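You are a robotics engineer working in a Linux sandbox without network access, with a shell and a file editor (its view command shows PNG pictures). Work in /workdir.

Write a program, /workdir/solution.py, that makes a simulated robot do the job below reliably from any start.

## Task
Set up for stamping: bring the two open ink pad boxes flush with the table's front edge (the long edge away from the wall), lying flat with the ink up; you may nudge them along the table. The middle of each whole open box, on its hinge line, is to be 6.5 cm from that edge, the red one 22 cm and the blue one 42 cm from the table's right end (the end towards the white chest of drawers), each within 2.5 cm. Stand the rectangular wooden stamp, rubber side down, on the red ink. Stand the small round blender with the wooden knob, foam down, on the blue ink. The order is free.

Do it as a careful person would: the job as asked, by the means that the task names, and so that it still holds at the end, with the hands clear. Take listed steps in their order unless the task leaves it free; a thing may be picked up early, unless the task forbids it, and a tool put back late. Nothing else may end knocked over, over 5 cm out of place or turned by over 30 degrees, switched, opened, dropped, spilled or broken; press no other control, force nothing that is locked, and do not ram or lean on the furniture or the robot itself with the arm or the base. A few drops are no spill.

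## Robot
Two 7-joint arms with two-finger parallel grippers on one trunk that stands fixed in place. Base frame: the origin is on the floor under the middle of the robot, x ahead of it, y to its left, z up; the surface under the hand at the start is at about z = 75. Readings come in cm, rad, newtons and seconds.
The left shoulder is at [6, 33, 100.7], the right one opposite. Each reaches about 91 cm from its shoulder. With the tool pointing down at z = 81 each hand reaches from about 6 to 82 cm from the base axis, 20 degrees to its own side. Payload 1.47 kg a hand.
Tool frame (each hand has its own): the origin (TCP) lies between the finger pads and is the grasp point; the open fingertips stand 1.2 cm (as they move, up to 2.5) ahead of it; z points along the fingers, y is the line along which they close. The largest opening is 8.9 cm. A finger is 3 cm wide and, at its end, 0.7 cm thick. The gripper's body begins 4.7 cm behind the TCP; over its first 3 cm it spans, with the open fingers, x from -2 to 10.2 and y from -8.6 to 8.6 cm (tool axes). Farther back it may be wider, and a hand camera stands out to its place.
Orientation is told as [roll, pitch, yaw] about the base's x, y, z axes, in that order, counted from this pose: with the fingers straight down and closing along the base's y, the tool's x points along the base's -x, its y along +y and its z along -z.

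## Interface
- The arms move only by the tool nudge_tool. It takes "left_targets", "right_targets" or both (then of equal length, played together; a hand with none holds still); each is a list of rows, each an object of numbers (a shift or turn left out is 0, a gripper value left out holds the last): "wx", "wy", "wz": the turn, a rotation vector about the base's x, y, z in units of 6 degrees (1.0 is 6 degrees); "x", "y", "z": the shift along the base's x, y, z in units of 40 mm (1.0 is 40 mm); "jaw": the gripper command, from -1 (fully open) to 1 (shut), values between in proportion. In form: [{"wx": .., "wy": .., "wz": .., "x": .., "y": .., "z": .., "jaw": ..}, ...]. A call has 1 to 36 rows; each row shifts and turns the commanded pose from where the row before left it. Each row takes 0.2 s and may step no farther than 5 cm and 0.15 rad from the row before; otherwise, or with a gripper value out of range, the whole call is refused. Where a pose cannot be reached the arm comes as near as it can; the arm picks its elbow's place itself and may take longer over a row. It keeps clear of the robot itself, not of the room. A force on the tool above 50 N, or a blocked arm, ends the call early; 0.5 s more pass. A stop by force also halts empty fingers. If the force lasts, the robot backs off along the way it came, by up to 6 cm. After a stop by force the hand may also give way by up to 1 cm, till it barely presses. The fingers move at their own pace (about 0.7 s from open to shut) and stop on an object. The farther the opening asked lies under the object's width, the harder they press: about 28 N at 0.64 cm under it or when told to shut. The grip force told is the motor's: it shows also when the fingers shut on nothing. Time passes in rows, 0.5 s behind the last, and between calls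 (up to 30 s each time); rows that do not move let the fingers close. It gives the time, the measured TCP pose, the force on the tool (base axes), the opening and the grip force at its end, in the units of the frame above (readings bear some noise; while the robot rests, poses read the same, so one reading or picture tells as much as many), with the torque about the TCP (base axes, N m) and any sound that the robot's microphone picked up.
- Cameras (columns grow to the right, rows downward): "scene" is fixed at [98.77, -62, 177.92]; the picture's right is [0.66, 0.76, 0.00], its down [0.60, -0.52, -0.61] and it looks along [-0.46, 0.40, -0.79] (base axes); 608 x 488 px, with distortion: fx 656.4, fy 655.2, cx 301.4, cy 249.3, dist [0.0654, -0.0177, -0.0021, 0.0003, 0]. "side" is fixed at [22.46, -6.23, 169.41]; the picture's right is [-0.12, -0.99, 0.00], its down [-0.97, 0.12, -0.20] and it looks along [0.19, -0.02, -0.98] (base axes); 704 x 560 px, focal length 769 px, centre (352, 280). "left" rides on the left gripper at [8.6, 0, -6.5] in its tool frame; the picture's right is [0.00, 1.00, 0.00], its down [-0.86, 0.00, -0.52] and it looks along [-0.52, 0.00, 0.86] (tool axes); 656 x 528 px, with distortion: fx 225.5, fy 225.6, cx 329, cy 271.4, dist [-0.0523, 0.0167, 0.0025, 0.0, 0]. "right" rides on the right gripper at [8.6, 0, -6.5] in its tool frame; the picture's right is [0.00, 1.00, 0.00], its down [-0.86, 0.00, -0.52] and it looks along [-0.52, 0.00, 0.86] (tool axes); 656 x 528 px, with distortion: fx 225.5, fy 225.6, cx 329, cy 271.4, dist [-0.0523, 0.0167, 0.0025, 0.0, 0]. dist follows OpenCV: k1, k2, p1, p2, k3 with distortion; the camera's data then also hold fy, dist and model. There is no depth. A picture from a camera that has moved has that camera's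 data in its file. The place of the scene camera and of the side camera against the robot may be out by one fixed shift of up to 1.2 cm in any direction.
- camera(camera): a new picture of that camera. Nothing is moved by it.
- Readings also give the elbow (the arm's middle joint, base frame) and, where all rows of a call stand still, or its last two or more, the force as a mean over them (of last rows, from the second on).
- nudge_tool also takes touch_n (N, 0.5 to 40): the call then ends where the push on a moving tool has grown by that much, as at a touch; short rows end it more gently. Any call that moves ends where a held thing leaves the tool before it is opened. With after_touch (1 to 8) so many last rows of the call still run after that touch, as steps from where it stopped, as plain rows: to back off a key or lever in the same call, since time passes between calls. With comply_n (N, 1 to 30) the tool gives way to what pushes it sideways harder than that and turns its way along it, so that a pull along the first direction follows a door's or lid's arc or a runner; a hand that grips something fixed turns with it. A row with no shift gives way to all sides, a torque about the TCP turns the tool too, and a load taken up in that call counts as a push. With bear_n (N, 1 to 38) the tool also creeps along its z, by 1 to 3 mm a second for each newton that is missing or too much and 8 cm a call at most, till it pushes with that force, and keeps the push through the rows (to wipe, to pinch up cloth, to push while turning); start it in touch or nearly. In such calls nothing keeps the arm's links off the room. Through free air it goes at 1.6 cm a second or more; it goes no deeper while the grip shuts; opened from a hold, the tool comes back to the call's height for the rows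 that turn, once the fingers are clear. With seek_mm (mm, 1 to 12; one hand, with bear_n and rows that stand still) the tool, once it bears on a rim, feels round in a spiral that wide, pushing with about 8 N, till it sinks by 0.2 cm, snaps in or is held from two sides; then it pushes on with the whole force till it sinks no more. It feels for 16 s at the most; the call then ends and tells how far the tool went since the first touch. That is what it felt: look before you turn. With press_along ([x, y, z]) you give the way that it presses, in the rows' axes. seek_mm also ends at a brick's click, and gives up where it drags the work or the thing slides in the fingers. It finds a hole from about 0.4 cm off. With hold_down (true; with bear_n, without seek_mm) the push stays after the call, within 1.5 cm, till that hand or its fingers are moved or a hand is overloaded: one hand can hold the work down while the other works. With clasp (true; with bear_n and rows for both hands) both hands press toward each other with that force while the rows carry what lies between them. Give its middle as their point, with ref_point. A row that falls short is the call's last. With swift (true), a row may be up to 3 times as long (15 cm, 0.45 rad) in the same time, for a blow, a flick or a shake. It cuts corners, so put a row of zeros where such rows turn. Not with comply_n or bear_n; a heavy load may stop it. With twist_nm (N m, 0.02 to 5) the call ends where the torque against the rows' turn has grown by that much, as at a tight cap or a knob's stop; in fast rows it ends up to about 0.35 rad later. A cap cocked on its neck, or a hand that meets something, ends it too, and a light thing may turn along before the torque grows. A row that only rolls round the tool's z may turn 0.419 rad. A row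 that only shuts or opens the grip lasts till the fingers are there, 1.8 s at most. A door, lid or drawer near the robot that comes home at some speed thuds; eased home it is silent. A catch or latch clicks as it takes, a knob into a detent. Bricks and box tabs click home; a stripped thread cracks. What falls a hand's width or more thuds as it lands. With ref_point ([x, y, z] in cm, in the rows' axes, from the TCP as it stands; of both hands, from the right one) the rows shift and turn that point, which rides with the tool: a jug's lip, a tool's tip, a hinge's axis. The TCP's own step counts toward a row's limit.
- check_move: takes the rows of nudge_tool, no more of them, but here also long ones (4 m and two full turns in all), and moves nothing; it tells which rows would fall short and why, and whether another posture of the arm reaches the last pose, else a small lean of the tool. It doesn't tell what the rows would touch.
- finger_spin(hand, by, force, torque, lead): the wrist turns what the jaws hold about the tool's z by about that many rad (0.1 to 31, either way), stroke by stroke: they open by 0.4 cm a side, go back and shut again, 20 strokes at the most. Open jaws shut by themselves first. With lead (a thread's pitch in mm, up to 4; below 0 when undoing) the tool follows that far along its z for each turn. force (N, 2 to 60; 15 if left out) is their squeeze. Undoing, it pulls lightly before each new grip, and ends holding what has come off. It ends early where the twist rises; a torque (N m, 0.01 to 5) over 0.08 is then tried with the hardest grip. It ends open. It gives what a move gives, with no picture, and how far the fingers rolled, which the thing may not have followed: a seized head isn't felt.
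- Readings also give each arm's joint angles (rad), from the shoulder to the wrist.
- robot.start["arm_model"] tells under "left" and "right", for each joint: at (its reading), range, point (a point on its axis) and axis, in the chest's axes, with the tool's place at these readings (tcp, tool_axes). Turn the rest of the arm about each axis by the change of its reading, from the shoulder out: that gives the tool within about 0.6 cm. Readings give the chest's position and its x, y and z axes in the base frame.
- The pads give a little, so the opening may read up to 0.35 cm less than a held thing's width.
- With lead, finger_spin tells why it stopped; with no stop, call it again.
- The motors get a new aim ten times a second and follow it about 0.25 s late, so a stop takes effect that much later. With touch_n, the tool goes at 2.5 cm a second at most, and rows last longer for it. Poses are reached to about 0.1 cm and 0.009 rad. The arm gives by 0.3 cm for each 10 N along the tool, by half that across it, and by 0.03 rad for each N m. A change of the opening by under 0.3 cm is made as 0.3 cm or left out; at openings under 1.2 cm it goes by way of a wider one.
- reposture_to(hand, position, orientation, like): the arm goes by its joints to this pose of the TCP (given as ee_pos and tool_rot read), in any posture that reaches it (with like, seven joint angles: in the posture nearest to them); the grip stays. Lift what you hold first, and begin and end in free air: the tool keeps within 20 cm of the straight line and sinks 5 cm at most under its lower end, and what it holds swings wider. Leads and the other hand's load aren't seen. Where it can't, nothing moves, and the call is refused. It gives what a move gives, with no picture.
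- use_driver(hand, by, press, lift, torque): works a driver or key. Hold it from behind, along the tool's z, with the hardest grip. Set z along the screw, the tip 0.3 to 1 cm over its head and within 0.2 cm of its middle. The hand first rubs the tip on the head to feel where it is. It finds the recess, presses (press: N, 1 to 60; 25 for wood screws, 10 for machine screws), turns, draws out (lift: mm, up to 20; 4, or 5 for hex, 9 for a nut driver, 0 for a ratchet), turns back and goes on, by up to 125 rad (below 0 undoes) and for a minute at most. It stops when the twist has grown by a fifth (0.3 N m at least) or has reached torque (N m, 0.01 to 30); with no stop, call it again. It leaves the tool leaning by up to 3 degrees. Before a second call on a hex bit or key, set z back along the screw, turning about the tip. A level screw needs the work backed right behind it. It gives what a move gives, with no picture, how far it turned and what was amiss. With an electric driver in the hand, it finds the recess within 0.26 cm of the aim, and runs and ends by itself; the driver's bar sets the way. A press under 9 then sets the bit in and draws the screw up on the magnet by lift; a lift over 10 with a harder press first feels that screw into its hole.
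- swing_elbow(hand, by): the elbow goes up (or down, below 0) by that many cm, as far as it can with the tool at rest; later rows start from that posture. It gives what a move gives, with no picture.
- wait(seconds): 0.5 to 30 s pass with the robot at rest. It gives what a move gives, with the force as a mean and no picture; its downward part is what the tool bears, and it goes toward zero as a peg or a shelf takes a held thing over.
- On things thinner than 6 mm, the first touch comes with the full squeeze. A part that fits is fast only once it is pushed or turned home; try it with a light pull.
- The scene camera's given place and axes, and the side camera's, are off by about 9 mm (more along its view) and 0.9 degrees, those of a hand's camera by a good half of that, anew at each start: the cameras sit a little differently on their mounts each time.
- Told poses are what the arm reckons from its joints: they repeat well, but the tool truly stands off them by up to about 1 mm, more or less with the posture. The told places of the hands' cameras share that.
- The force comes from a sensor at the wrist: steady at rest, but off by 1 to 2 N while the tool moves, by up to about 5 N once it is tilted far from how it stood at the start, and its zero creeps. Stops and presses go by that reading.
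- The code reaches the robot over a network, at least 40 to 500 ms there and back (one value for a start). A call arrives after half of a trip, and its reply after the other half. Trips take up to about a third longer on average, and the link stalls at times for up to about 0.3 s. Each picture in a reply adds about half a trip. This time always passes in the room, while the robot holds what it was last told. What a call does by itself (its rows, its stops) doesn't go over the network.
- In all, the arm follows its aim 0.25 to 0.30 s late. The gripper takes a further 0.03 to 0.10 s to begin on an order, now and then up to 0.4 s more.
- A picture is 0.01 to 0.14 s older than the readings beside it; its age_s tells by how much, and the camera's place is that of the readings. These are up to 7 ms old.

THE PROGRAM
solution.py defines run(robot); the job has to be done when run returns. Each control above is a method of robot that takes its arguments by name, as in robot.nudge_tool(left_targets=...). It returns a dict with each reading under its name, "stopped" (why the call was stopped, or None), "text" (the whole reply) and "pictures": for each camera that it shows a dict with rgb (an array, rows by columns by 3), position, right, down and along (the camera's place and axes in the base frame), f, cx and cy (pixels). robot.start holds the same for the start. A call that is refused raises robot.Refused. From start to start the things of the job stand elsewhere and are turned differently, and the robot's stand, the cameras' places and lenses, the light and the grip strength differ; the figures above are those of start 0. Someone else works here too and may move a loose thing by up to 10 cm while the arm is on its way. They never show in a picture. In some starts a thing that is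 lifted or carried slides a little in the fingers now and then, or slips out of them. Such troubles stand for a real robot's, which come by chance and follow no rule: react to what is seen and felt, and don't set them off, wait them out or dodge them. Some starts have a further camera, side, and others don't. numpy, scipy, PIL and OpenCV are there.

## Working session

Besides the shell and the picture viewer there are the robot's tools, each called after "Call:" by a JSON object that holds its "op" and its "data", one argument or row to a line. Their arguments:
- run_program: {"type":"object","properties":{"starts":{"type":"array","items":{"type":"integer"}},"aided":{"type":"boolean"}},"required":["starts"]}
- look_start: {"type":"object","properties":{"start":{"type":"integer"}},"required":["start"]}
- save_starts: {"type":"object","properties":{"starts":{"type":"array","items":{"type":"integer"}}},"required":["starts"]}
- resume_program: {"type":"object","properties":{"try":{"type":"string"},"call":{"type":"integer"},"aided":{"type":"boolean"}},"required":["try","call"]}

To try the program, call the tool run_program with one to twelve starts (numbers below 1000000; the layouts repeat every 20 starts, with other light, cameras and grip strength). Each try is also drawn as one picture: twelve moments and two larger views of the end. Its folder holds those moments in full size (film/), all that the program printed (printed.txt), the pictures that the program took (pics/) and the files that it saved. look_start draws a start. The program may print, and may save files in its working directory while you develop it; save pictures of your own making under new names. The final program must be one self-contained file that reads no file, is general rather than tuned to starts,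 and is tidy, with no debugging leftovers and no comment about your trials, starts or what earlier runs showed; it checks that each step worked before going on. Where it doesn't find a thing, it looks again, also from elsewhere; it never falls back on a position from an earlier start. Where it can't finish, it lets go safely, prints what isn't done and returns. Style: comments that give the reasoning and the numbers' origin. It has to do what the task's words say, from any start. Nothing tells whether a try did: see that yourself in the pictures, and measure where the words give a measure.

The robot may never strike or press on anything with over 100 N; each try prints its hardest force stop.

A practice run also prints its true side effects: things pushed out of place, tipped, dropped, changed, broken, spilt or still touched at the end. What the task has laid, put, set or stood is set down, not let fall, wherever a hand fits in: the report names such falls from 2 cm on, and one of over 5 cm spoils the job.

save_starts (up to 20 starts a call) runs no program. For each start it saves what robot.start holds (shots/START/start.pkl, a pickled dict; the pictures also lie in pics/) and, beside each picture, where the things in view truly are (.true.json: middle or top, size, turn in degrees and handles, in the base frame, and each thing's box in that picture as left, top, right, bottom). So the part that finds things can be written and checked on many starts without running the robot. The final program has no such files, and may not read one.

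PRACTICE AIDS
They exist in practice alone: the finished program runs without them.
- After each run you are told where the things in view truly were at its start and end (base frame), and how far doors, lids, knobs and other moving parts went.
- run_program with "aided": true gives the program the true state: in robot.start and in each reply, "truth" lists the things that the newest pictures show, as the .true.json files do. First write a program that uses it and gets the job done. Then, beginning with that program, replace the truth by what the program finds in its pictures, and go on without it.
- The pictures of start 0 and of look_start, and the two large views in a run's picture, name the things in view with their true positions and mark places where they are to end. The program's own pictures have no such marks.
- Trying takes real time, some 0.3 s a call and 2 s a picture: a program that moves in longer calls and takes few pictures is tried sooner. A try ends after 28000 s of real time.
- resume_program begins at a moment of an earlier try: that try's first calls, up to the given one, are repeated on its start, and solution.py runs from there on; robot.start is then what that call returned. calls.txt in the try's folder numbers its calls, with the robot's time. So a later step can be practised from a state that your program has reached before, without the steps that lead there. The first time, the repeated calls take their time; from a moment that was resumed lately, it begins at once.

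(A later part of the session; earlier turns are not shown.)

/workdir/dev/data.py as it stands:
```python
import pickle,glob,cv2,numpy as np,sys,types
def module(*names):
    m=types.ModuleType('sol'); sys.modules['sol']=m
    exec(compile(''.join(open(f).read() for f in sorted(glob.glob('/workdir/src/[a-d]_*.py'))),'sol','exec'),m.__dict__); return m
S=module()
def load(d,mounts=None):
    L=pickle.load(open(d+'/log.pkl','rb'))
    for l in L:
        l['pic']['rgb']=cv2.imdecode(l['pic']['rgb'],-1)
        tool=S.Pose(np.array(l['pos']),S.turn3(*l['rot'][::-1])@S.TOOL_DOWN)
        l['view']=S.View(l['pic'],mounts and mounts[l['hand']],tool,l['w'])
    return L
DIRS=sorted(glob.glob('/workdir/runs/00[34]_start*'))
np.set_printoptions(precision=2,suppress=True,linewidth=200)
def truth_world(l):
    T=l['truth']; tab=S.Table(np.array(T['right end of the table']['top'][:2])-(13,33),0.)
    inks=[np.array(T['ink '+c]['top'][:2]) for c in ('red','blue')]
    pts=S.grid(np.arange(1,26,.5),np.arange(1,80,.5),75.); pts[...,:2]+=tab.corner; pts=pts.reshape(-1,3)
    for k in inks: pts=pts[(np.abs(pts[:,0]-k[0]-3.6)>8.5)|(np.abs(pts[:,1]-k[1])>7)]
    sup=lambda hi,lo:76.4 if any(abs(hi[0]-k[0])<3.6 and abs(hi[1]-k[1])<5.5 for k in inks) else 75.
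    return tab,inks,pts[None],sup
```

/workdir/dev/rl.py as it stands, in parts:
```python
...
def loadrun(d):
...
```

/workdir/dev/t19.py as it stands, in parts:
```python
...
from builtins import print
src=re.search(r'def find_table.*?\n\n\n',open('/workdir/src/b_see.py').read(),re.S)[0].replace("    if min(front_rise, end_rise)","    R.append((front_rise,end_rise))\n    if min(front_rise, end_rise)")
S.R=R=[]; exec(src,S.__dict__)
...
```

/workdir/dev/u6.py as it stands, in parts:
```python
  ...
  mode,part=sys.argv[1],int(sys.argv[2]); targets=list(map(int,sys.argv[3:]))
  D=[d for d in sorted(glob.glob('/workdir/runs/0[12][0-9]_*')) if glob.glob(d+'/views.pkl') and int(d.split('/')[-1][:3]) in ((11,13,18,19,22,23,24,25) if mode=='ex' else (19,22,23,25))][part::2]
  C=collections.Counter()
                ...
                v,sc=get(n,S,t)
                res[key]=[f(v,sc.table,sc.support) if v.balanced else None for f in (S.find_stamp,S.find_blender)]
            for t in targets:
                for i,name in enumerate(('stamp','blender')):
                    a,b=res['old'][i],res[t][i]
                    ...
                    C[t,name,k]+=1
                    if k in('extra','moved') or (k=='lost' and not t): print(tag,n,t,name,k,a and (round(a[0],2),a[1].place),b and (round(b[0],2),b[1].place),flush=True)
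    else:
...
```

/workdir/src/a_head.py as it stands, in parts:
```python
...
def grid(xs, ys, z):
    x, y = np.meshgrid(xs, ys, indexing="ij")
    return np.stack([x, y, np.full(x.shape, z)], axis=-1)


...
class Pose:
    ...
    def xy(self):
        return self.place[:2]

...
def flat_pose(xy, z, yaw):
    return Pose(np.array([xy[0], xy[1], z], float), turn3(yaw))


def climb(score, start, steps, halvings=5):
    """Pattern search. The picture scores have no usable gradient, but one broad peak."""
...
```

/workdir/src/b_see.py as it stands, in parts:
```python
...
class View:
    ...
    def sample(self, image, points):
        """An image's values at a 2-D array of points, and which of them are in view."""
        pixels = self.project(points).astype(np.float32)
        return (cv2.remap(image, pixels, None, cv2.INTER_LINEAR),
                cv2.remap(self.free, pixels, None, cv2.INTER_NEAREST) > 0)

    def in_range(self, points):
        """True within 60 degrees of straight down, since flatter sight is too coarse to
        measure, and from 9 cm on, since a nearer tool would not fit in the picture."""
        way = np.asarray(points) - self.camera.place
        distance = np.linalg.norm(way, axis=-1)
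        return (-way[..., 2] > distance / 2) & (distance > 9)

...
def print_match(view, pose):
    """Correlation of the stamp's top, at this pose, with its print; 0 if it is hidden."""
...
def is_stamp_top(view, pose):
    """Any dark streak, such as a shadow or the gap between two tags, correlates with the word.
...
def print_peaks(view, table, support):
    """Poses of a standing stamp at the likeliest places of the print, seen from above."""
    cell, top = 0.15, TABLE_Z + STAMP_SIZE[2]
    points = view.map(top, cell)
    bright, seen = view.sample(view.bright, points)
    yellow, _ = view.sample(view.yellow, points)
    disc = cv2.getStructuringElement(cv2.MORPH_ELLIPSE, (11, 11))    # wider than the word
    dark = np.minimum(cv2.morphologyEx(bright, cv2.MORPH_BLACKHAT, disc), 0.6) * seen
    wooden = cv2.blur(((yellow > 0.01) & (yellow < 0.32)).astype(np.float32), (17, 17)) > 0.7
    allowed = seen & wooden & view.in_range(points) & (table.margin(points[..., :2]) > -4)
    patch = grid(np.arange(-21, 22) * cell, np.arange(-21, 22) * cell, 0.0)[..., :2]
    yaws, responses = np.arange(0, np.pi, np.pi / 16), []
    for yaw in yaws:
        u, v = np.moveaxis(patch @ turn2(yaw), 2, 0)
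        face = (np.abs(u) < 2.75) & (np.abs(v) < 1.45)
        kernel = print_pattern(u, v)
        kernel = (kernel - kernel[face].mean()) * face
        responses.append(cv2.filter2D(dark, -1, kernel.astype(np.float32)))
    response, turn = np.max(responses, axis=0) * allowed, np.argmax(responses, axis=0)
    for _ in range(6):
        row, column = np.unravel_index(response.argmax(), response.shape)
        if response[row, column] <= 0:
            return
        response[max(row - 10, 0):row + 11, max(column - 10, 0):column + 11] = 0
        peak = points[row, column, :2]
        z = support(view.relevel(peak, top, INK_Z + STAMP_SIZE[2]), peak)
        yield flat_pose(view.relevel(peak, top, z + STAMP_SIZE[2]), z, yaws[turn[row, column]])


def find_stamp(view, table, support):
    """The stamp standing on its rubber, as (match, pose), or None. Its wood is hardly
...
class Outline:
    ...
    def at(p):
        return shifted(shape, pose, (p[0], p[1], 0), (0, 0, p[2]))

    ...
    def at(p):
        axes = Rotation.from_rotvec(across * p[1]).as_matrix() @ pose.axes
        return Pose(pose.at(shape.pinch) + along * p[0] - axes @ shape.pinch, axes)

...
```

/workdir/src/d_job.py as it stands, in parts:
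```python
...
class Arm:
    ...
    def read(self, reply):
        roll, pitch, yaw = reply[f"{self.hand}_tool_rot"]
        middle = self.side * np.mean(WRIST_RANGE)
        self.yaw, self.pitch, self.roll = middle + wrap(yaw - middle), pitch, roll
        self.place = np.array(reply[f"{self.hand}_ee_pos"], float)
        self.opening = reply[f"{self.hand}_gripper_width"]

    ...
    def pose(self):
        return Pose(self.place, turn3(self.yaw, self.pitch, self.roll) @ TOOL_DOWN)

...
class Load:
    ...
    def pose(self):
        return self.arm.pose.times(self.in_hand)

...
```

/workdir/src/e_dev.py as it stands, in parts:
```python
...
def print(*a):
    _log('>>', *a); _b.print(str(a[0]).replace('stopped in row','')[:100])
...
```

Call:
{"op": "run_program", "data": {
  "starts": [7303,9153,9091,9123,9144,9116,9082,9140,9029,9077,9056,9047]
}}

```text
start 7303: the program ran to its end; ended at 234 s after 157 calls; force stops 0; side effects: none; picture: runs/036_start7303/film.png
truly, at the start (base frame, cm): ink pad middle [58.7, 5.8, 75.8], turned -90.0 degrees; right end of the table top [55.0, -5.0, 75.0], turned -90.0 degrees; ink pad middle [60.8, -13.3, 75.8], turned -90.0 degrees; wooden block stamp middle [55.5, -35.6, 76.2], turned -106.0 degrees; ink red top [57.2, -13.3, 76.4], turned -90.0 degrees; foam ink blender middle [53.5, 18.4, 78.0], turned 4.0 degrees; ink blue top [55.1, 5.8, 76.4], turned -90.0 degrees
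truly, at the end (base frame, cm): ink pad middle [49.1, 4.1, 75.8], turned -90.0 degrees; right end of the table top [55.0, -5.0, 75.0], turned -90.0 degrees; ink pad middle [49.0, -16.0, 75.8], turned -90.0 degrees; wooden block stamp middle [45.4, -15.9, 77.6], turned -90.0 degrees; ink red top [45.4, -16.0, 76.4], turned -90.0 degrees; foam ink blender middle [45.5, 4.0, 79.4], turned 7.0 degrees; ink blue top [45.5, 4.1, 76.4], turned -90.0 degrees; tea-stained ribbon middle [69.9, 50.0, 75.1], its own corners [[69.5, 87.4, 75.2], [69.5, 12.8, 75.0], [70.8, 12.8, 75.2], [70.8, 87.3, 75.3]], 100% lying open; punched card dot middle [70.0, -29.0, 75.0], turned 110.0 degrees; punched card dot middle [71.2, -31.2, 75.0], turned -10.0 degrees; punched card dot middle [73.8, -33.4, 75.0], turned 70.0 degrees; punched card dot middle [72.5, -27.5, 75.0], turned -90.0 degrees
Trying again: the stamp is not where it was.
Done.

start 9153: the program ran to its end; ended at 227 s after 147 calls; force stops 0; side effects: none; picture: runs/036_start9153/film.png
truly, at the start (base frame, cm): ink pad middle [59.8, 10.3, 75.8], turned -90.0 degrees; right end of the table top [55.0, 0.0, 75.0], turned -90.0 degrees; ink pad middle [62.2, -11.0, 75.8], turned -90.0 degrees; wooden block stamp middle [55.2, -22.7, 76.2], turned -126.0 degrees; ink red top [58.6, -11.0, 76.4], turned -90.0 degrees; foam ink blender middle [51.7, 23.0, 78.0], turned -9.0 degrees; ink blue top [56.2, 10.3, 76.4], turned -90.0 degrees; kraft gift tag middle [76.0, 4.5, 75.0], turned -90.0 degrees; bone folder middle [79.0, 12.5, 75.3], turned -6.0 degrees; white gift tag middle [76.0, -13.5, 75.0], turned -90.0 degrees; cream gift tag middle [76.0, -4.5, 75.0], turned -90.0 degrees
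truly, at the end (base frame, cm): ink pad middle [49.4, 9.0, 75.8], turned -91.0 degrees; right end of the table top [55.0, 0.0, 75.0], turned -90.0 degrees; ink pad middle [49.1, -11.2, 75.8], turned -90.0 degrees; wooden block stamp middle [45.6, -11.2, 77.6], turned -90.0 degrees; ink red top [45.5, -11.2, 76.4], turned -90.0 degrees; foam ink blender middle [45.7, 9.0, 79.4], turned -9.0 degrees; ink blue top [45.8, 9.0, 76.4], turned -91.0 degrees; tea-stained ribbon middle [69.9, 55.0, 75.1], its own corners [[69.5, 92.4, 75.2], [69.5, 17.8, 75.0], [70.8, 17.8, 75.2], [70.8, 92.3, 75.3]], 100% lying open; punched card dot middle [71.2, -26.2, 75.0], turned -10.0 degrees; punched card dot middle [70.0, -24.0, 75.0], turned 110.0 degrees
Trying again: the blue box has moved.
Done.

start 9091: the program ran to its end; ended at 231 s after 156 calls; force stops 0; side effects: none; picture: runs/036_start9091/film.png
truly, at the start (base frame, cm): ink pad middle [54.1, -2.0, 75.8], turned -90.0 degrees; right end of the table top [50.0, -10.0, 75.0], turned -90.0 degrees; ink pad middle [54.4, -24.5, 75.8], turned -90.0 degrees; wooden block stamp middle [49.2, -39.7, 76.2], turned 93.0 degrees; ink red top [50.8, -24.5, 76.4], turned -90.0 degrees; foam ink blender middle [46.0, 14.5, 78.0], turned 56.0 degrees; ink blue top [50.5, -2.0, 76.4], turned -90.0 degrees; bone folder middle [74.0, 2.5, 75.3], turned -6.0 degrees; kraft gift tag middle [71.0, -5.5, 75.0], turned -90.0 degrees; cream gift tag middle [71.0, -14.5, 75.0], turned -90.0 degrees; punched card dot middle [67.5, -32.5, 75.0], turned -90.0 degrees; punched card dot middle [69.8, -35.0, 75.0], turned -50.0 degrees
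truly, at the end (base frame, cm): ink pad middle [44.1, -1.3, 75.8], turned -90.0 degrees; right end of the table top [50.0, -10.0, 75.0], turned -90.0 degrees; ink pad middle [44.0, -21.0, 75.8], turned -90.0 degrees; wooden block stamp middle [40.4, -20.9, 77.6], turned 90.0 degrees; ink red top [40.4, -21.1, 76.4], turned -90.0 degrees; foam ink blender middle [40.5, -1.3, 79.4], turned 56.0 degrees; ink blue top [40.5, -1.2, 76.4], turned -90.0 degrees; tea-stained ribbon middle [64.9, 45.0, 75.1], its own corners [[64.5, 82.4, 75.2], [64.5, 7.8, 75.0], [65.8, 7.8, 75.2], [65.8, 82.3, 75.3]], 100% lying open; punched card dot middle [67.5, -32.5, 75.0], turned -90.0 degrees; punched card dot middle [69.8, -35.0, 75.0], turned -50.0 degrees; punched card dot middle [70.4, -30.8, 75.0], turned 30.0 degrees
Trying again: the blue box is not where it was.
Done.

start 9123: the program ran to its end; ended at 277 s after 157 calls; force stops 0; side effects: none; picture: runs/036_start9123/film.png
truly, at the start (base frame, cm): ink pad middle [58.7, 5.8, 75.8], turned -90.0 degrees; right end of the table top [55.0, -5.0, 75.0], turned -90.0 degrees; ink pad middle [60.8, -13.3, 75.8], turned -90.0 degrees; wooden block stamp middle [55.5, -35.6, 76.2], turned -106.0 degrees; ink red top [57.2, -13.3, 76.4], turned -90.0 degrees; foam ink blender middle [53.5, 18.4, 78.0], turned 4.0 degrees; ink blue top [55.1, 5.8, 76.4], turned -90.0 degrees; white gift tag middle [76.0, -18.5, 75.0], turned -90.0 degrees; cream gift tag middle [76.0, -9.5, 75.0], turned -90.0 degrees
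truly, at the end (base frame, cm): ink pad middle [49.1, 4.0, 75.8], turned -90.0 degrees; right end of the table top [55.0, -5.0, 75.0], turned -90.0 degrees; ink pad middle [49.1, -15.9, 75.8], turned -90.0 degrees; wooden block stamp middle [45.6, -15.8, 77.6], turned -90.0 degrees; ink red top [45.5, -16.0, 76.4], turned -90.0 degrees; foam ink blender middle [45.8, 4.1, 79.4], turned 4.0 degrees; ink blue top [45.5, 4.0, 76.4], turned -90.0 degrees; tea-stained ribbon middle [69.9, 50.0, 75.1], its own corners [[69.4, 87.4, 75.2], [69.5, 12.8, 75.0], [70.8, 12.8, 75.2], [70.8, 87.4, 75.3]], 100% lying open; punched card dot middle [70.0, -29.0, 75.0], turned 110.0 degrees; punched card dot middle [71.2, -31.2, 75.0], turned -10.0 degrees; punched card dot middle [73.8, -33.4, 75.0], turned 70.0 degrees; punched card dot middle [72.5, -27.5, 75.0], turned -90.0 degrees
Trying again: the blue box has moved.
Done.

start 9144: the program ran to its end; ended at 209 s after 138 calls; force stops 0; side effects: none; picture: runs/036_start9144/film.png
truly, at the start (base frame, cm): ink pad middle [67.8, -0.9, 75.8], turned -90.0 degrees; right end of the table top [60.0, -10.0, 75.0], turned -90.0 degrees; ink pad middle [65.4, -19.9, 75.8], turned -90.0 degrees; wooden block stamp middle [60.7, -31.9, 76.2], turned 17.0 degrees; ink red top [61.8, -19.9, 76.4], turned -90.0 degrees; foam ink blender middle [55.3, 13.8, 78.0], turned 177.0 degrees; ink blue top [64.2, -0.9, 76.4], turned -90.0 degrees; white gift tag middle [81.0, -23.5, 75.0], turned -90.0 degrees; cream gift tag middle [81.0, -14.5, 75.0], turned -90.0 degrees
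truly, at the end (base frame, cm): ink pad middle [54.1, -0.9, 75.8], turned -90.0 degrees; right end of the table top [60.0, -10.0, 75.0], turned -90.0 degrees; ink pad middle [54.2, -21.1, 75.8], turned -90.0 degrees; wooden block stamp middle [50.5, -20.8, 77.6], turned 90.0 degrees; ink red top [50.6, -21.1, 76.4], turned -90.0 degrees; foam ink blender middle [50.5, -1.0, 79.4], turned 177.0 degrees; ink blue top [50.5, -0.9, 76.4], turned -90.0 degrees; tea-stained ribbon middle [74.9, 45.0, 75.1], its own corners [[74.4, 82.4, 75.2], [74.5, 7.8, 75.0], [75.8, 7.8, 75.2], [75.8, 82.4, 75.3]], 100% lying open; punched card dot middle [75.0, -34.0, 75.0], turned 110.0 degrees
Done.

start 9116: the program ran to its end; ended at 215 s after 143 calls; force stops 0; side effects: none; picture: runs/036_start9116/film.png
truly, at the start (base frame, cm): ink pad middle [53.5, -0.1, 75.8], turned -90.0 degrees; right end of the table top [50.0, -10.0, 75.0], turned -90.0 degrees; ink pad middle [54.0, -16.3, 75.8], turned -90.0 degrees; wooden block stamp middle [49.0, -35.0, 76.2], turned -37.0 degrees; ink red top [50.4, -16.3, 76.4], turned -90.0 degrees; foam ink blender middle [42.2, 19.2, 78.0], turned 38.0 degrees; ink blue top [49.9, -0.1, 76.4], turned -90.0 degrees; bone folder middle [74.0, 2.5, 75.3], turned -6.0 degrees; kraft gift tag middle [71.0, -5.5, 75.0], turned -90.0 degrees; cream gift tag middle [71.0, -14.5, 75.0], turned -90.0 degrees
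truly, at the end (base frame, cm): ink pad middle [44.1, -1.0, 75.8], turned -90.0 degrees; right end of the table top [50.0, -10.0, 75.0], turned -90.0 degrees; ink pad middle [44.0, -21.2, 75.8], turned -90.0 degrees; wooden block stamp middle [40.3, -21.2, 77.6], turned -91.0 degrees; ink red top [40.4, -21.2, 76.4], turned -90.0 degrees; foam ink blender middle [40.5, -1.0, 79.4], turned 38.0 degrees; ink blue top [40.5, -1.0, 76.4], turned -90.0 degrees; tea-stained ribbon middle [64.9, 45.0, 75.1], its own corners [[64.5, 82.4, 75.2], [64.5, 7.8, 75.0], [65.8, 7.8, 75.2], [65.8, 82.3, 75.3]], 100% lying open; punched card dot middle [67.5, -32.5, 75.0], turned -90.0 degrees; punched card dot middle [70.4, -30.8, 75.0], turned 30.0 degrees
Done.

start 9082: the program ran to its end; ended at 293 s after 170 calls; force stops 0; side effects: none; picture: runs/036_start9082/film.png
truly, at the start (base frame, cm): ink pad middle [59.3, 0.0, 75.8], turned -90.0 degrees; right end of the table top [55.0, -10.0, 75.0], turned -90.0 degrees; ink pad middle [60.0, -15.0, 75.8], turned -90.0 degrees; wooden block stamp middle [63.1, -25.1, 76.2], turned 80.0 degrees; ink red top [56.4, -15.0, 76.4], turned -90.0 degrees; foam ink blender middle [45.4, 20.1, 78.0], turned -43.0 degrees; ink blue top [55.7, 0.0, 76.4], turned -90.0 degrees
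truly, at the end (base frame, cm): ink pad middle [48.9, -1.1, 75.8], turned -90.0 degrees; right end of the table top [55.0, -10.0, 75.0], turned -90.0 degrees; ink pad middle [49.2, -21.1, 75.8], turned -90.0 degrees; wooden block stamp middle [45.8, -21.0, 77.6], turned 90.0 degrees; ink red top [45.6, -21.1, 76.4], turned -90.0 degrees; foam ink blender middle [45.4, -1.2, 79.4], turned -43.0 degrees; ink blue top [45.3, -1.1, 76.4], turned -90.0 degrees; tea-stained ribbon middle [69.9, 45.0, 75.1], its own corners [[69.5, 82.4, 75.2], [69.5, 7.8, 75.0], [70.8, 7.8, 75.2], [70.8, 82.3, 75.3]], 100% lying open; punched card dot middle [70.0, -34.0, 75.0], turned 110.0 degrees; punched card dot middle [72.5, -32.5, 75.0], turned -90.0 degrees
Trying again: the right hand was stopped, as the held thing left the tool.
Done.

start 9140: the program ran to its end; ended at 264 s after 165 calls; force stops 0; side effects: none; picture: runs/036_start9140/film.png
truly, at the start (base frame, cm): ink pad middle [57.4, -1.6, 75.8], turned -90.0 degrees; right end of the table top [50.0, -10.0, 75.0], turned -90.0 degrees; ink pad middle [55.0, -19.3, 75.8], turned -90.0 degrees; wooden block stamp middle [58.2, -37.9, 76.2], turned 84.0 degrees; ink red top [51.4, -19.3, 76.4], turned -90.0 degrees; foam ink blender middle [38.7, 12.0, 78.0], turned 127.0 degrees; ink blue top [53.8, -1.6, 76.4], turned -90.0 degrees; punched card dot middle [66.2, -36.2, 75.0], turned -10.0 degrees; punched card dot middle [68.8, -38.4, 75.0], turned 70.0 degrees; punched card dot middle [67.5, -32.5, 75.0], turned -90.0 degrees; punched card dot middle [69.8, -35.0, 75.0], turned -50.0 degrees; punched card dot middle [70.4, -30.8, 75.0], turned 30.0 degrees; white gift tag middle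 [71.0, -23.5, 75.0], turned -90.0 degrees
truly, at the end (base frame, cm): ink pad middle [44.1, -1.4, 75.8], turned -90.0 degrees; right end of the table top [50.0, -10.0, 75.0], turned -90.0 degrees; ink pad middle [44.0, -21.2, 75.8], turned -90.0 degrees; wooden block stamp middle [40.5, -21.0, 77.6], turned 90.0 degrees; ink red top [40.4, -21.1, 76.4], turned -90.0 degrees; foam ink blender middle [40.5, -1.4, 79.4], turned 126.0 degrees; ink blue top [40.5, -1.3, 76.4], turned -90.0 degrees; tea-stained ribbon middle [64.9, 45.0, 75.1], its own corners [[64.5, 82.4, 75.2], [64.5, 7.8, 75.0], [65.8, 7.8, 75.2], [65.8, 82.3, 75.3]], 100% lying open; punched card dot middle [65.0, -34.0, 75.0], turned 110.0 degrees; punched card dot middle [66.2, -36.2, 75.0], turned -10.0 degrees; punched card dot middle [68.8, -38.4, 75.0], turned 70.0 degrees; punched card dot middle [67.5, -32.5, 75.0], turned -90.0 degrees; punched card dot middle [69.8, -35.0, 75.0], turned -50.0 degrees; punched card dot middle [70.4, -30.8, 75.0], turned 30.0 degrees; white gift tag middle [71.0, -23.5, 75.0], turned -90.0 degrees
Done.

start 9029: the program ran to its end; ended at 236 s after 155 calls; force stops 0; side effects: none; picture: runs/036_start9029/film.png
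truly, at the start (base frame, cm): ink pad middle [60.2, 12.2, 75.8], turned -90.0 degrees; right end of the table top [55.0, -5.0, 75.0], turned -90.0 degrees; ink pad middle [56.5, -14.2, 75.8], turned -90.0 degrees; wooden block stamp middle [60.3, -26.1, 76.2], turned -46.0 degrees; ink red top [52.9, -14.2, 76.4], turned -90.0 degrees; foam ink blender middle [46.6, 21.2, 78.0], turned 167.0 degrees; ink blue top [56.6, 12.2, 76.4], turned -90.0 degrees; punched card dot middle [73.8, -33.4, 75.0], turned 70.0 degrees; punched card dot middle [75.4, -25.8, 75.0], turned 30.0 degrees; white gift tag middle [76.0, -18.5, 75.0], turned -90.0 degrees; cream gift tag middle [76.0, -9.5, 75.0], turned -90.0 degrees
truly, at the end (base frame, cm): ink pad middle [49.2, 4.1, 75.8], turned -90.0 degrees; right end of the table top [55.0, -5.0, 75.0], turned -90.0 degrees; ink pad middle [49.0, -16.0, 75.8], turned -90.0 degrees; wooden block stamp middle [45.4, -16.0, 77.6], turned -90.0 degrees; ink red top [45.4, -16.0, 76.4], turned -90.0 degrees; foam ink blender middle [45.5, 4.1, 79.4], turned 167.0 degrees; ink blue top [45.6, 4.1, 76.4], turned -90.0 degrees; tea-stained ribbon middle [69.9, 50.0, 75.1], its own corners [[69.4, 87.4, 75.2], [69.5, 12.8, 75.0], [70.8, 12.8, 75.2], [70.8, 87.4, 75.3]], 100% lying open; punched card dot middle [70.0, -29.0, 75.0], turned 110.0 degrees; punched card dot middle [71.2, -31.2, 75.0], turned -10.0 degrees; punched card dot middle [73.8, -33.4, 75.0], turned 70.0 degrees; punched card dot middle [72.5, -27.5, 75.0], turned -90.0 degrees
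Trying again: the stamp has moved.
Done.

start 9077: the program ran to its end; ended at 375 s after 216 calls; force stops 0; side effects: none; picture: runs/036_start9077/film.png
truly, at the start (base frame, cm): ink pad middle [55.6, 4.6, 75.8], turned -90.0 degrees; right end of the table top [50.0, -5.0, 75.0], turned -90.0 degrees; ink pad middle [52.5, -14.2, 75.8], turned -90.0 degrees; wooden block stamp middle [52.9, -31.3, 76.2], turned 140.0 degrees; ink red top [48.9, -14.2, 76.4], turned -90.0 degrees; foam ink blender middle [61.3, 23.8, 78.0], turned -91.0 degrees; ink blue top [52.0, 4.6, 76.4], turned -90.0 degrees; bone folder middle [74.0, 7.5, 75.3], turned -6.0 degrees; kraft gift tag middle [71.0, -0.5, 75.0], turned -90.0 degrees; punched card dot middle [70.4, -25.8, 75.0], turned 30.0 degrees; white gift tag middle [71.0, -18.5, 75.0], turned -90.0 degrees; punched card dot middle [69.8, -30.0, 75.0], turned -50.0 degrees; punched card dot middle [68.8, -33.4, 75.0], turned 70.0 degrees; cream gift tag middle [71.0, -9.5, 75.0], turned -90.0 degrees
truly, at the end (base frame, cm): ink pad middle [44.0, 3.9, 75.8], turned -90.0 degrees; right end of the table top [50.0, -5.0, 75.0], turned -90.0 degrees; ink pad middle [44.0, -16.0, 75.8], turned -90.0 degrees; wooden block stamp middle [40.5, -16.1, 77.6], turned 90.0 degrees; ink red top [40.4, -16.0, 76.4], turned -90.0 degrees; foam ink blender middle [40.3, 3.9, 79.4], turned -100.0 degrees; ink blue top [40.4, 3.9, 76.4], turned -90.0 degrees; tea-stained ribbon middle [64.9, 50.0, 75.1], its own corners [[64.5, 87.4, 75.2], [64.5, 12.8, 75.0], [65.8, 12.8, 75.2], [65.8, 87.3, 75.3]], 100% lying open; punched card dot middle [65.0, -29.0, 75.0], turned 110.0 degrees; punched card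 dot middle [66.2, -31.2, 75.0], turned -10.0 degrees; punched card dot middle [68.8, -33.4, 75.0], turned 70.0 degrees; punched card dot middle [67.5, -27.5, 75.0], turned -90.0 degrees; punched card dot middle [69.8, -30.0, 75.0], turned -50.0 degrees; punched card dot middle [70.4, -25.8, 75.0], turned 30.0 degrees
Trying again: the stamp has slid in the fingers.
Trying again: the blender has slid in the fingers.
Done.

start 9056: the program ran to its end; ended at 218 s after 145 calls; force stops 0; side effects: none; picture: runs/036_start9056/film.png
truly, at the start (base frame, cm): ink pad middle [53.5, -0.1, 75.8], turned -90.0 degrees; right end of the table top [50.0, -10.0, 75.0], turned -90.0 degrees; ink pad middle [54.0, -16.3, 75.8], turned -90.0 degrees; wooden block stamp middle [49.0, -35.0, 76.2], turned -37.0 degrees; ink red top [50.4, -16.3, 76.4], turned -90.0 degrees; foam ink blender middle [42.2, 19.2, 78.0], turned 38.0 degrees; ink blue top [49.9, -0.1, 76.4], turned -90.0 degrees
truly, at the end (base frame, cm): ink pad middle [44.1, -1.5, 75.8], turned -90.0 degrees; right end of the table top [50.0, -10.0, 75.0], turned -90.0 degrees; ink pad middle [44.2, -21.1, 75.8], turned -90.0 degrees; wooden block stamp middle [40.4, -21.1, 77.6], turned -90.0 degrees; ink red top [40.6, -21.1, 76.4], turned -90.0 degrees; foam ink blender middle [40.4, -1.6, 79.4], turned 38.0 degrees; ink blue top [40.5, -1.5, 76.4], turned -90.0 degrees; tea-stained ribbon middle [64.9, 45.0, 75.1], its own corners [[64.5, 82.4, 75.2], [64.5, 7.8, 75.0], [65.8, 7.8, 75.2], [65.8, 82.3, 75.3]], 100% lying open; punched card dot middle [67.5, -32.5, 75.0], turned -90.0 degrees; punched card dot middle [70.4, -30.8, 75.0], turned 30.0 degrees
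Done.

start 9047: the program ran to its end; ended at 244 s after 171 calls; force stops 0; side effects: none; picture: runs/036_start9047/film.png
truly, at the start (base frame, cm): ink pad middle [53.3, 2.5, 75.8], turned -90.0 degrees; right end of the table top [50.0, -5.0, 75.0], turned -90.0 degrees; ink pad middle [53.4, -13.3, 75.8], turned -90.0 degrees; wooden block stamp middle [55.1, -25.2, 76.2], turned 24.0 degrees; ink red top [49.8, -13.3, 76.4], turned -90.0 degrees; foam ink blender middle [61.5, 19.0, 78.0], turned -2.0 degrees; ink blue top [49.7, 2.5, 76.4], turned -90.0 degrees
truly, at the end (base frame, cm): ink pad middle [43.9, 3.8, 75.8], turned -90.0 degrees; right end of the table top [50.0, -5.0, 75.0], turned -90.0 degrees; ink pad middle [43.9, -16.1, 75.8], turned -90.0 degrees; wooden block stamp middle [40.3, -15.7, 77.6], turned 90.0 degrees; ink red top [40.3, -16.1, 76.4], turned -90.0 degrees; foam ink blender middle [40.4, 4.0, 79.4], turned -1.0 degrees; ink blue top [40.3, 3.8, 76.4], turned -90.0 degrees; tea-stained ribbon middle [64.9, 50.0, 75.1], its own corners [[64.5, 87.4, 75.2], [64.5, 12.8, 75.0], [65.8, 12.8, 75.2], [65.8, 87.3, 75.3]], 100% lying open; punched card dot middle [65.0, -29.0, 75.0], turned 110.0 degrees; punched card dot middle [66.2, -31.2, 75.0], turned -10.0 degrees; punched card dot middle [68.8, -33.4, 75.0], turned 70.0 degrees; punched card dot middle [67.5, -27.5, 75.0], turned -90.0 degrees; punched card dot middle [69.8, -30.0, 75.0], turned -50.0 degrees; punched card dot middle [70.4, -25.8, 75.0], turned 30.0 degrees
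Trying again: the blue box has moved.
Done.
```

```bash
cd /workdir/runs && for s in 7303 9091 9123; do echo "== $s"; grep -B3 -A4 '>> Trying' 036_start$s/dbg.txt | cut -c1-150; done; echo; grep -H -E 'examine|SLID|Looking' 036_*/dbg.txt | cut -c1-150; echo == 9082;  grep -B5 -A12 '>> Trying' 036_start9082/dbg.txt | cut -c1-150
```

```text
== 7303
  view 18 z90 blender[53.52 18.41 75.  ]/0 blue[45.5   4.11 76.4 ]/-0 
STEP ('stand_on_ink', 'stamp')
  view 19 z91 doubt stamp
>> Trying again: the stamp is not where it was.
STEP ('search', 'stamp')
  view 20 z94 red[ 45.44 -15.95  76.4 ]/-0 doubt stamp
  examine stamp [ 56.11 -34.85] True (array([ 55.47, -35.66,  76.17]), 0)
STEP ('stand_on_ink', 'stamp')
== 9091
STEP ('slide_box', 'blue')
  view 14 z91 blender[46.03 14.46 75.  ]/0 blue[50.45 -2.01 76.4 ]/-0 
  view 15 z80 
>> Trying again: the blue box is not where it was.
STEP ('search', 'blue')
  view 16 z94 blender[46.04 14.51 75.  ]/0 blue[45.9   5.95 76.4 ]/-4 red[ 40.37 -21.08  76.4 ]/0 
STEP ('slide_box', 'blue')
  view 17 z91 blender[46.05 14.54 75.  ]/0 blue[45.92  5.93 76.4 ]/-4 
== 9123
STEP ('slide_box', 'blue')
  view 14 z91 blender[53.4  18.52 75.  ]/0 blue[54.99  5.82 76.4 ]/0 
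  view 15 z80 blue[51.63  9.86 76.4 ]/-1 
>> Trying again: the blue box has moved.
STEP ('search', 'blue')
  view 16 z94 blender[53.46 18.46 75.  ]/0 blue[51.68  9.91 76.4 ]/-1 red[ 45.53 -15.89  76.4 ]/1 
STEP ('slide_box', 'blue')
  view 17 z91 blender[53.45 18.48 75.  ]/0 blue[51.66  9.88 76.4 ]/-1 

036_start7303/dbg.txt:  examine stamp [ 56.11 -34.85] True (array([ 55.47, -35.66,  76.17]), 0)
036_start7303/dbg.txt:  SLID 37 stamp [ 47.47 -23.67  81.08] [-0.   0.  -0.6] 0.01
036_start9029/dbg.txt:  examine stamp [ 55.11 -28.91] True (array([ 55.48, -29.58,  76.17]), 0)
036_start9077/dbg.txt:  SLID 25 stamp [ 48.96 -29.03  79.62] [-0.   0.  -1.4] 0.0
036_start9077/dbg.txt:  examine stamp [ 49.58 -29.17] True (array([ 48.74, -29.  ,  76.17]), 0)
036_start9077/dbg.txt:  SLID 65 blender [44.04 12.21 82.91] [-0.    1.2  -2.15] 0.25
036_start9077/dbg.txt:  examine blender [44.33 13.04] True (array([44.5 , 13.21, 78.05]), 0)
036_start9082/dbg.txt:  examine stamp [ 62.7  -25.17] True (array([ 62.69, -25.02,  76.17]), 0)
036_start9140/dbg.txt:  examine blender [39.65 11.63] True (array([38.75, 11.96, 78.05]), 0)
036_start9140/dbg.txt:  SLID 39 stamp [ 42.73 -27.55  81.14] [-0.   0.  -1.6] 0.0
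036_start9140/dbg.txt:  examine stamp [ 40.23 -20.08] True (array([ 40.57, -21.11,  77.58]), 0)
== 9082
  view 19 z91 red[ 45.5  -21.09  76.4 ]/-0 stamp[ 63.1  -25.14  75.  ]/80 
  view 20 z81 stamp[ 63.14 -25.23  75.  ]/80 
  view 21 z78 stamp[ 63.07 -25.33  75.  ]/80 
  grip 2.40 -> 3.21 [ 63.11 -25.23  77.96] -1.74
  stop right [ 62.88 -25.12  80.78] 2.4 stopped in row 5 (right hand): the held thing left the tool; the commanded 
>> Trying again: the right hand was stopped, as the held thing left the tool.
STEP ('search', 'stamp')
  view 23 z94 blue[45.32 -1.13 76.4 ]/0 red[ 45.54 -21.09  76.4 ]/-0 doubt stamp
  examine stamp [ 62.7  -25.17] True (array([ 62.69, -25.02,  76.17]), 0)
STEP ('stand_on_ink', 'stamp')
  view 27 z91 red[ 45.5  -21.11  76.4 ]/-0 stamp[ 62.65 -24.99  75.  ]/80 
  view 28 z81 stamp[ 62.67 -25.09  75.  ]/80 
  view 29 z78 stamp[ 62.69 -25.14  75.  ]/80 
  grip 2.40 -> 3.21 [ 62.71 -25.09  77.9 ] -1.74
  carried 43 [ 45.64 -21.19  78.18] -1.57
  stop right [ 45.67 -21.1   79.31] 3.21 stopped in row 24 (right hand): the force on the tool changed by as much as
  view 44 z90 red[ 45.54 -21.1   76.4 ]/-0 stamp[ 45.77 -21.08  76.4 ]/89 
STEP ('stand_on_ink', 'blender')
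```

```bash
cd /workdir/dev && cat > u9.py <<'E'
from rl import *
from builtins import print
ld=loadrun('036_start7303'); ims=[]
for n in (19,20,24):
    v,sc=ld(n)
    b,m=S.climb(lambda p:S.print_match(v,S.flat_pose(p,75,p[2])),[55.5,-35.6,np.radians(-106)],(.25,.25,.08),4); pose=S.flat_pose(b,75,b[2])
    bright,seen=v.sample(v.bright,pose.at(S.FACE)); yellow,_=v.sample(v.yellow,pose.at(S.FACE))
    P=[bright[p&seen].mean() for p in (S.FACE_PRINT>.45,np.abs(S.FROM_FRAME)<.06,S.FACE_BARE&(S.FROM_FRAME<0),*S.PAST_WORD)]
    print(n,v.balanced,b,round(m,2),np.array(P)-P[0],np.percentile(yellow[S.FACE_BARE&seen],(5,50,95)),S.is_stamp_top(v,pose),[p.xy.round(1) for p in S.print_peaks(v,sc.table,sc.support)])
    ims.append(v.rgb[...,::-1])
cv2.imwrite('/workdir/v/m.png',cv2.resize(np.hstack(ims),None,fx=.8,fy=.8))
E
python3 u9.py; sed -n '/view 20/,+8p' ../runs/036_start7303/dbg.txt
```

```text
19 True [ 55.47 -35.63  -1.84] 0.88 [0.   0.29 0.39 0.38 0.38] [0.09 0.12 0.12] True [array([ 55.7, -35. ]), array([ 55.2, -37. ]), array([ 56.7, -32.6]), array([ 75.3, -41.3]), array([ 43.2, -26.2]), array([ 57.3, -36.8])]
20 True [ 55.47 -35.57  -1.84] 0.89 [0.   0.31 0.56 0.57 0.59] [0.08 0.12 0.18] True [array([ 55.5, -35.5]), array([ 45.1, -13.2]), array([ 44.1, -14.8]), array([ 44.1, -17.7]), array([ 44.1, -19.4]), array([ 44.2, -21.1])]
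24 True [ 55.5  -35.6   -1.84] 0.88 [0.   0.25 0.39 0.39 0.39] [0.08 0.12 0.12] True [array([ 55.5, -35.6]), array([ 56.7, -32.6]), array([ 55.1, -37.2]), array([ 75.3, -41.1]), array([ 43.2, -26.3]), array([ 76.1, -38.9])]
  view 20 z94 red[ 45.44 -15.95  76.4 ]/-0 doubt stamp
  examine stamp [ 56.11 -34.85] True (array([ 55.47, -35.66,  76.17]), 0)
STEP ('stand_on_ink', 'stamp')
  view 24 z91 stamp[ 55.51 -35.6   75.  ]/75 
  view 25 z81 stamp[ 55.49 -35.68  75.  ]/75 
  view 26 z78 stamp[ 55.49 -35.75  75.  ]/75 
  grip 2.40 -> 3.19 [ 55.45 -35.69  78.  ] -1.83
  SLID 37 stamp [ 47.47 -23.67  81.08] [-0.   0.  -0.6] 0.01
  carried 43 [ 45.46 -15.91  78.13] -1.58
```

View /workdir/v/m.png

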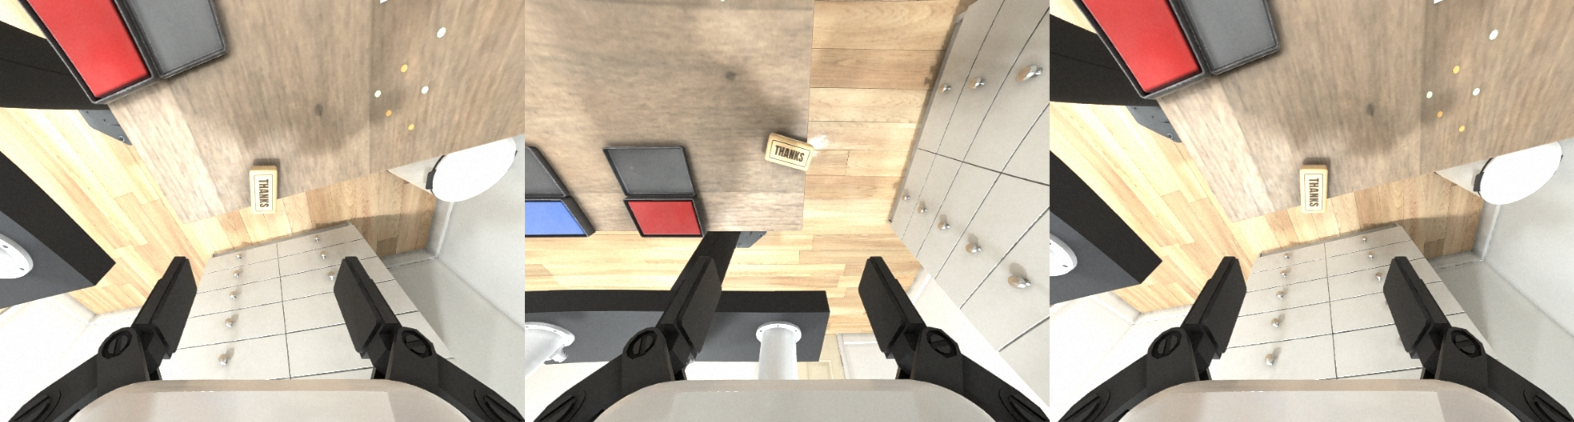

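```bash
cd /workdir/dev && cat > u9.py <<'E'
from rl import *
from builtins import print
ld=loadrun('036_start7303'); ims=[]
for n in (19,24):
    v,sc=ld(n)
    st=next(S.print_peaks(v,sc.table,sc.support))
    b,m=S.climb(lambda p:S.print_match(v,S.flat_pose(p,75,p[2])),[*st.xy,st.yaw],(.25,.25,.08),4); print(st.xy,st.yaw,b,m,S.is_stamp_top(v,S.flat_pose(b,75,b[2])),S.find_stamp(v,sc.table,sc.support))
    P=S.grid(np.arange(50,61,.15),np.arange(-41,-30,.15),77.4); y,_=v.sample(v.yellow,P); br,_=v.sample(v.bright,P)
    w=((y>.01)&(y<.32)).astype(np.float32); wb=cv2.blur(w,(17,17))
    dark=np.minimum(cv2.morphologyEx(br,cv2.MORPH_BLACKHAT,cv2.getStructuringElement(cv2.MORPH_ELLIPSE,(11,11))),.6)
    ims.append(np.hstack([np.clip(128+y*400,0,255),w*255,(wb>.7)*255,dark*400,v.in_range(P)*255]).astype(np.uint8))
cv2.imwrite('/workdir/v/m.png',cv2.resize(np.vstack(ims),None,fx=3.5,fy=3.5,interpolation=0))
E
python3 u9.py
```

```text
[ 55.66 -35.  ] 1.3744467859455345 [ 55.63 -35.     1.3 ] 0.649833020031989 False None
[ 55.54 -35.57] 1.3744467859455345 [ 55.51 -35.6    1.3 ] 0.8756878270433941 True (0.8756878270433941, Pose(place=array([ 55.51, -35.6 ,  75.  ]), axes=array([[ 0.26, -0.96,  0.  ],
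       [ 0.96,  0.26,  0.  ],
       [ 0.  ,  0.  ,  1.  ]])))
```

View /workdir/v/m.png

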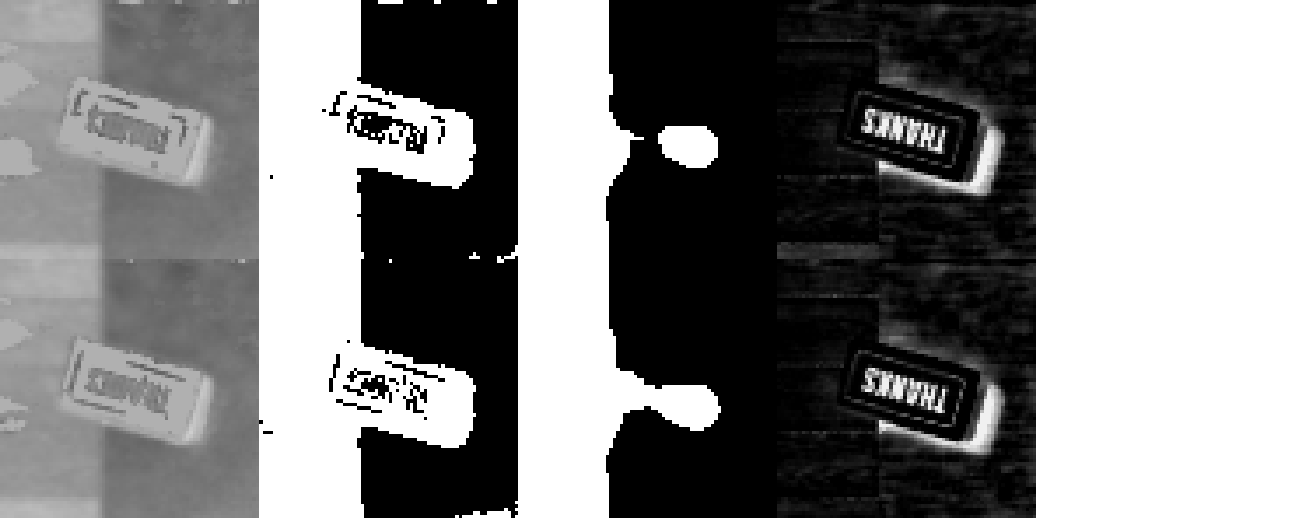

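```bash
cd /workdir && python3 - <<'E'
p='src/b_see.py'; s=open(p).read()
old="""    wooden = cv2.blur(((yellow > 0.01) & (yellow < 0.32)).astype(np.float32), (17, 17)) > 0.7
"""
new="""    # Wood in half of a 2.5 cm square; the word, which has no hue of its own, fills the rest.
    wooden = cv2.blur(((yellow > 0.01) & (yellow < 0.32)).astype(np.float32), (17, 17)) > 0.5
"""
assert old in s; open(p,'w').write(s.replace(old,new))
s=open('dev/u6.py').read()
s=s.replace("(19,22,23,25))","(19,22,23,25,36))").replace("(S.find_stamp,S.find_blender)","(S.find_stamp,)").replace("enumerate(('stamp','blender'))","enumerate(('stamp',))")
s=s.replace("if k in('extra','moved') or (k=='lost' and not t)","if k in('extra','moved','lost') and '7303' not in tag or k=='lost'")
open('dev/u6s.py','w').write(s)
E
cd dev; (timeout 570 python3 u6s.py one 0 0 > /tmp/a.txt 2>&1 & timeout 570 python3 u6s.py one 1 0 > /tmp/b.txt 2>&1; wait); cat /tmp/a.txt /tmp/b.txt | cut -c1-300
```

```text
025_start434 21 0 stamp extra None (0.86, array([ 60.82, -20.52,  75.  ]))
[((0, 'stamp', 'extra'), 1), ((0, 'stamp', 'none'), 393), ((0, 'stamp', 'same'), 292)]
022_start240 88 0 stamp extra None (0.92, array([ 40.18, -21.18,  76.4 ]))
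023_start309 13 0 stamp lost (0.74, array([ 60.75, -23.3 ,  75.  ])) None
025_start417 4 0 stamp lost (0.73, array([ 54.04, -29.26,  75.  ])) None
[((0, 'stamp', 'extra'), 1), ((0, 'stamp', 'lost'), 2), ((0, 'stamp', 'none'), 427), ((0, 'stamp', 'same'), 309)]
```

```bash
cd /workdir/dev && grep -A3 -B2 'view 21 ' ../runs/025_start434/dbg.txt | cut -c1-140; python3 u9.py | head -1 | cut -c1-120; sed -i "s/if m: S.is_stamp_top.*/pass/" u4.py; (HANDS=left python3 u4.py 0 210 > /tmp/a.txt &  HANDS=right python3 u4.py 190 230 > /tmp/b.txt; wait); grep -v '^true' /tmp/a.txt /tmp/b.txt
```

```text
  view 19 z91 red[ 45.54 -16.02  76.4 ]/-0 stamp[ 60.96 -20.53  75.  ]/156 
  view 20 z81 stamp[ 60.87 -20.48  75.  ]/156 
  view 21 z78 
  grip 2.40 -> 3.2 [ 60.86 -20.53  77.92] -3.55
  carried 34 [ 45.58 -15.99  78.07] -4.72
  stop right [ 45.52 -16.05  79.36] 3.2 stopped in row 23 (right hand): the force on the tool changed by as much as
[ 55.51 -35.6 ] 1.3744467859455345 [ 55.48 -35.6    1.29] 0.8766967868605362 True (0.8766967868605362, Pose(place=array(
/tmp/a.txt:0 cal 0.06 table [0.7  0.26 0.1  0.22 0.1  0.1  0.2  0.1  0.1  0.11 0.2 ] miss {'stamp': 1, 'blender': 1} bad {} blender:89 0.09/0.29 blue:150 0.08/0.22 red:155 0.14/0.45 stamp:110 0.15/0.45
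/tmp/a.txt:210 cal 0.06 table [0.7  0.2  0.13 0.22 0.1  0.1  0.2  0.16 0.1  0.11 0.2 ] miss {'stamp': 1, 'blender': 1} bad {} blender:90 0.10/0.29 blue:150 0.08/0.23 red:155 0.13/0.45 stamp:109 0.15/0.42
/tmp/b.txt:190 cal 0.06 table [0.7  0.26 0.1  0.22 0.1  0.1  0.2  0.1  0.1  0.11 0.2 ] miss {'stamp': 1, 'blender': 1} bad {'blender': 1} blender:90 0.09/0.30 blue:150 0.08/0.22 red:154 0.13/0.45 stamp:110 0.15/0.45
/tmp/b.txt:230 cal 0.06 table [ 0.7   0.2   0.1   0.1   0.1  99.    0.2   0.16  0.1   0.12  0.2 ] miss {'stamp': 4, 'blender': 1} bad {} blender:89 0.09/0.29 blue:150 0.08/0.23 red:154 0.14/0.44 stamp:104 0.15/0.47
```

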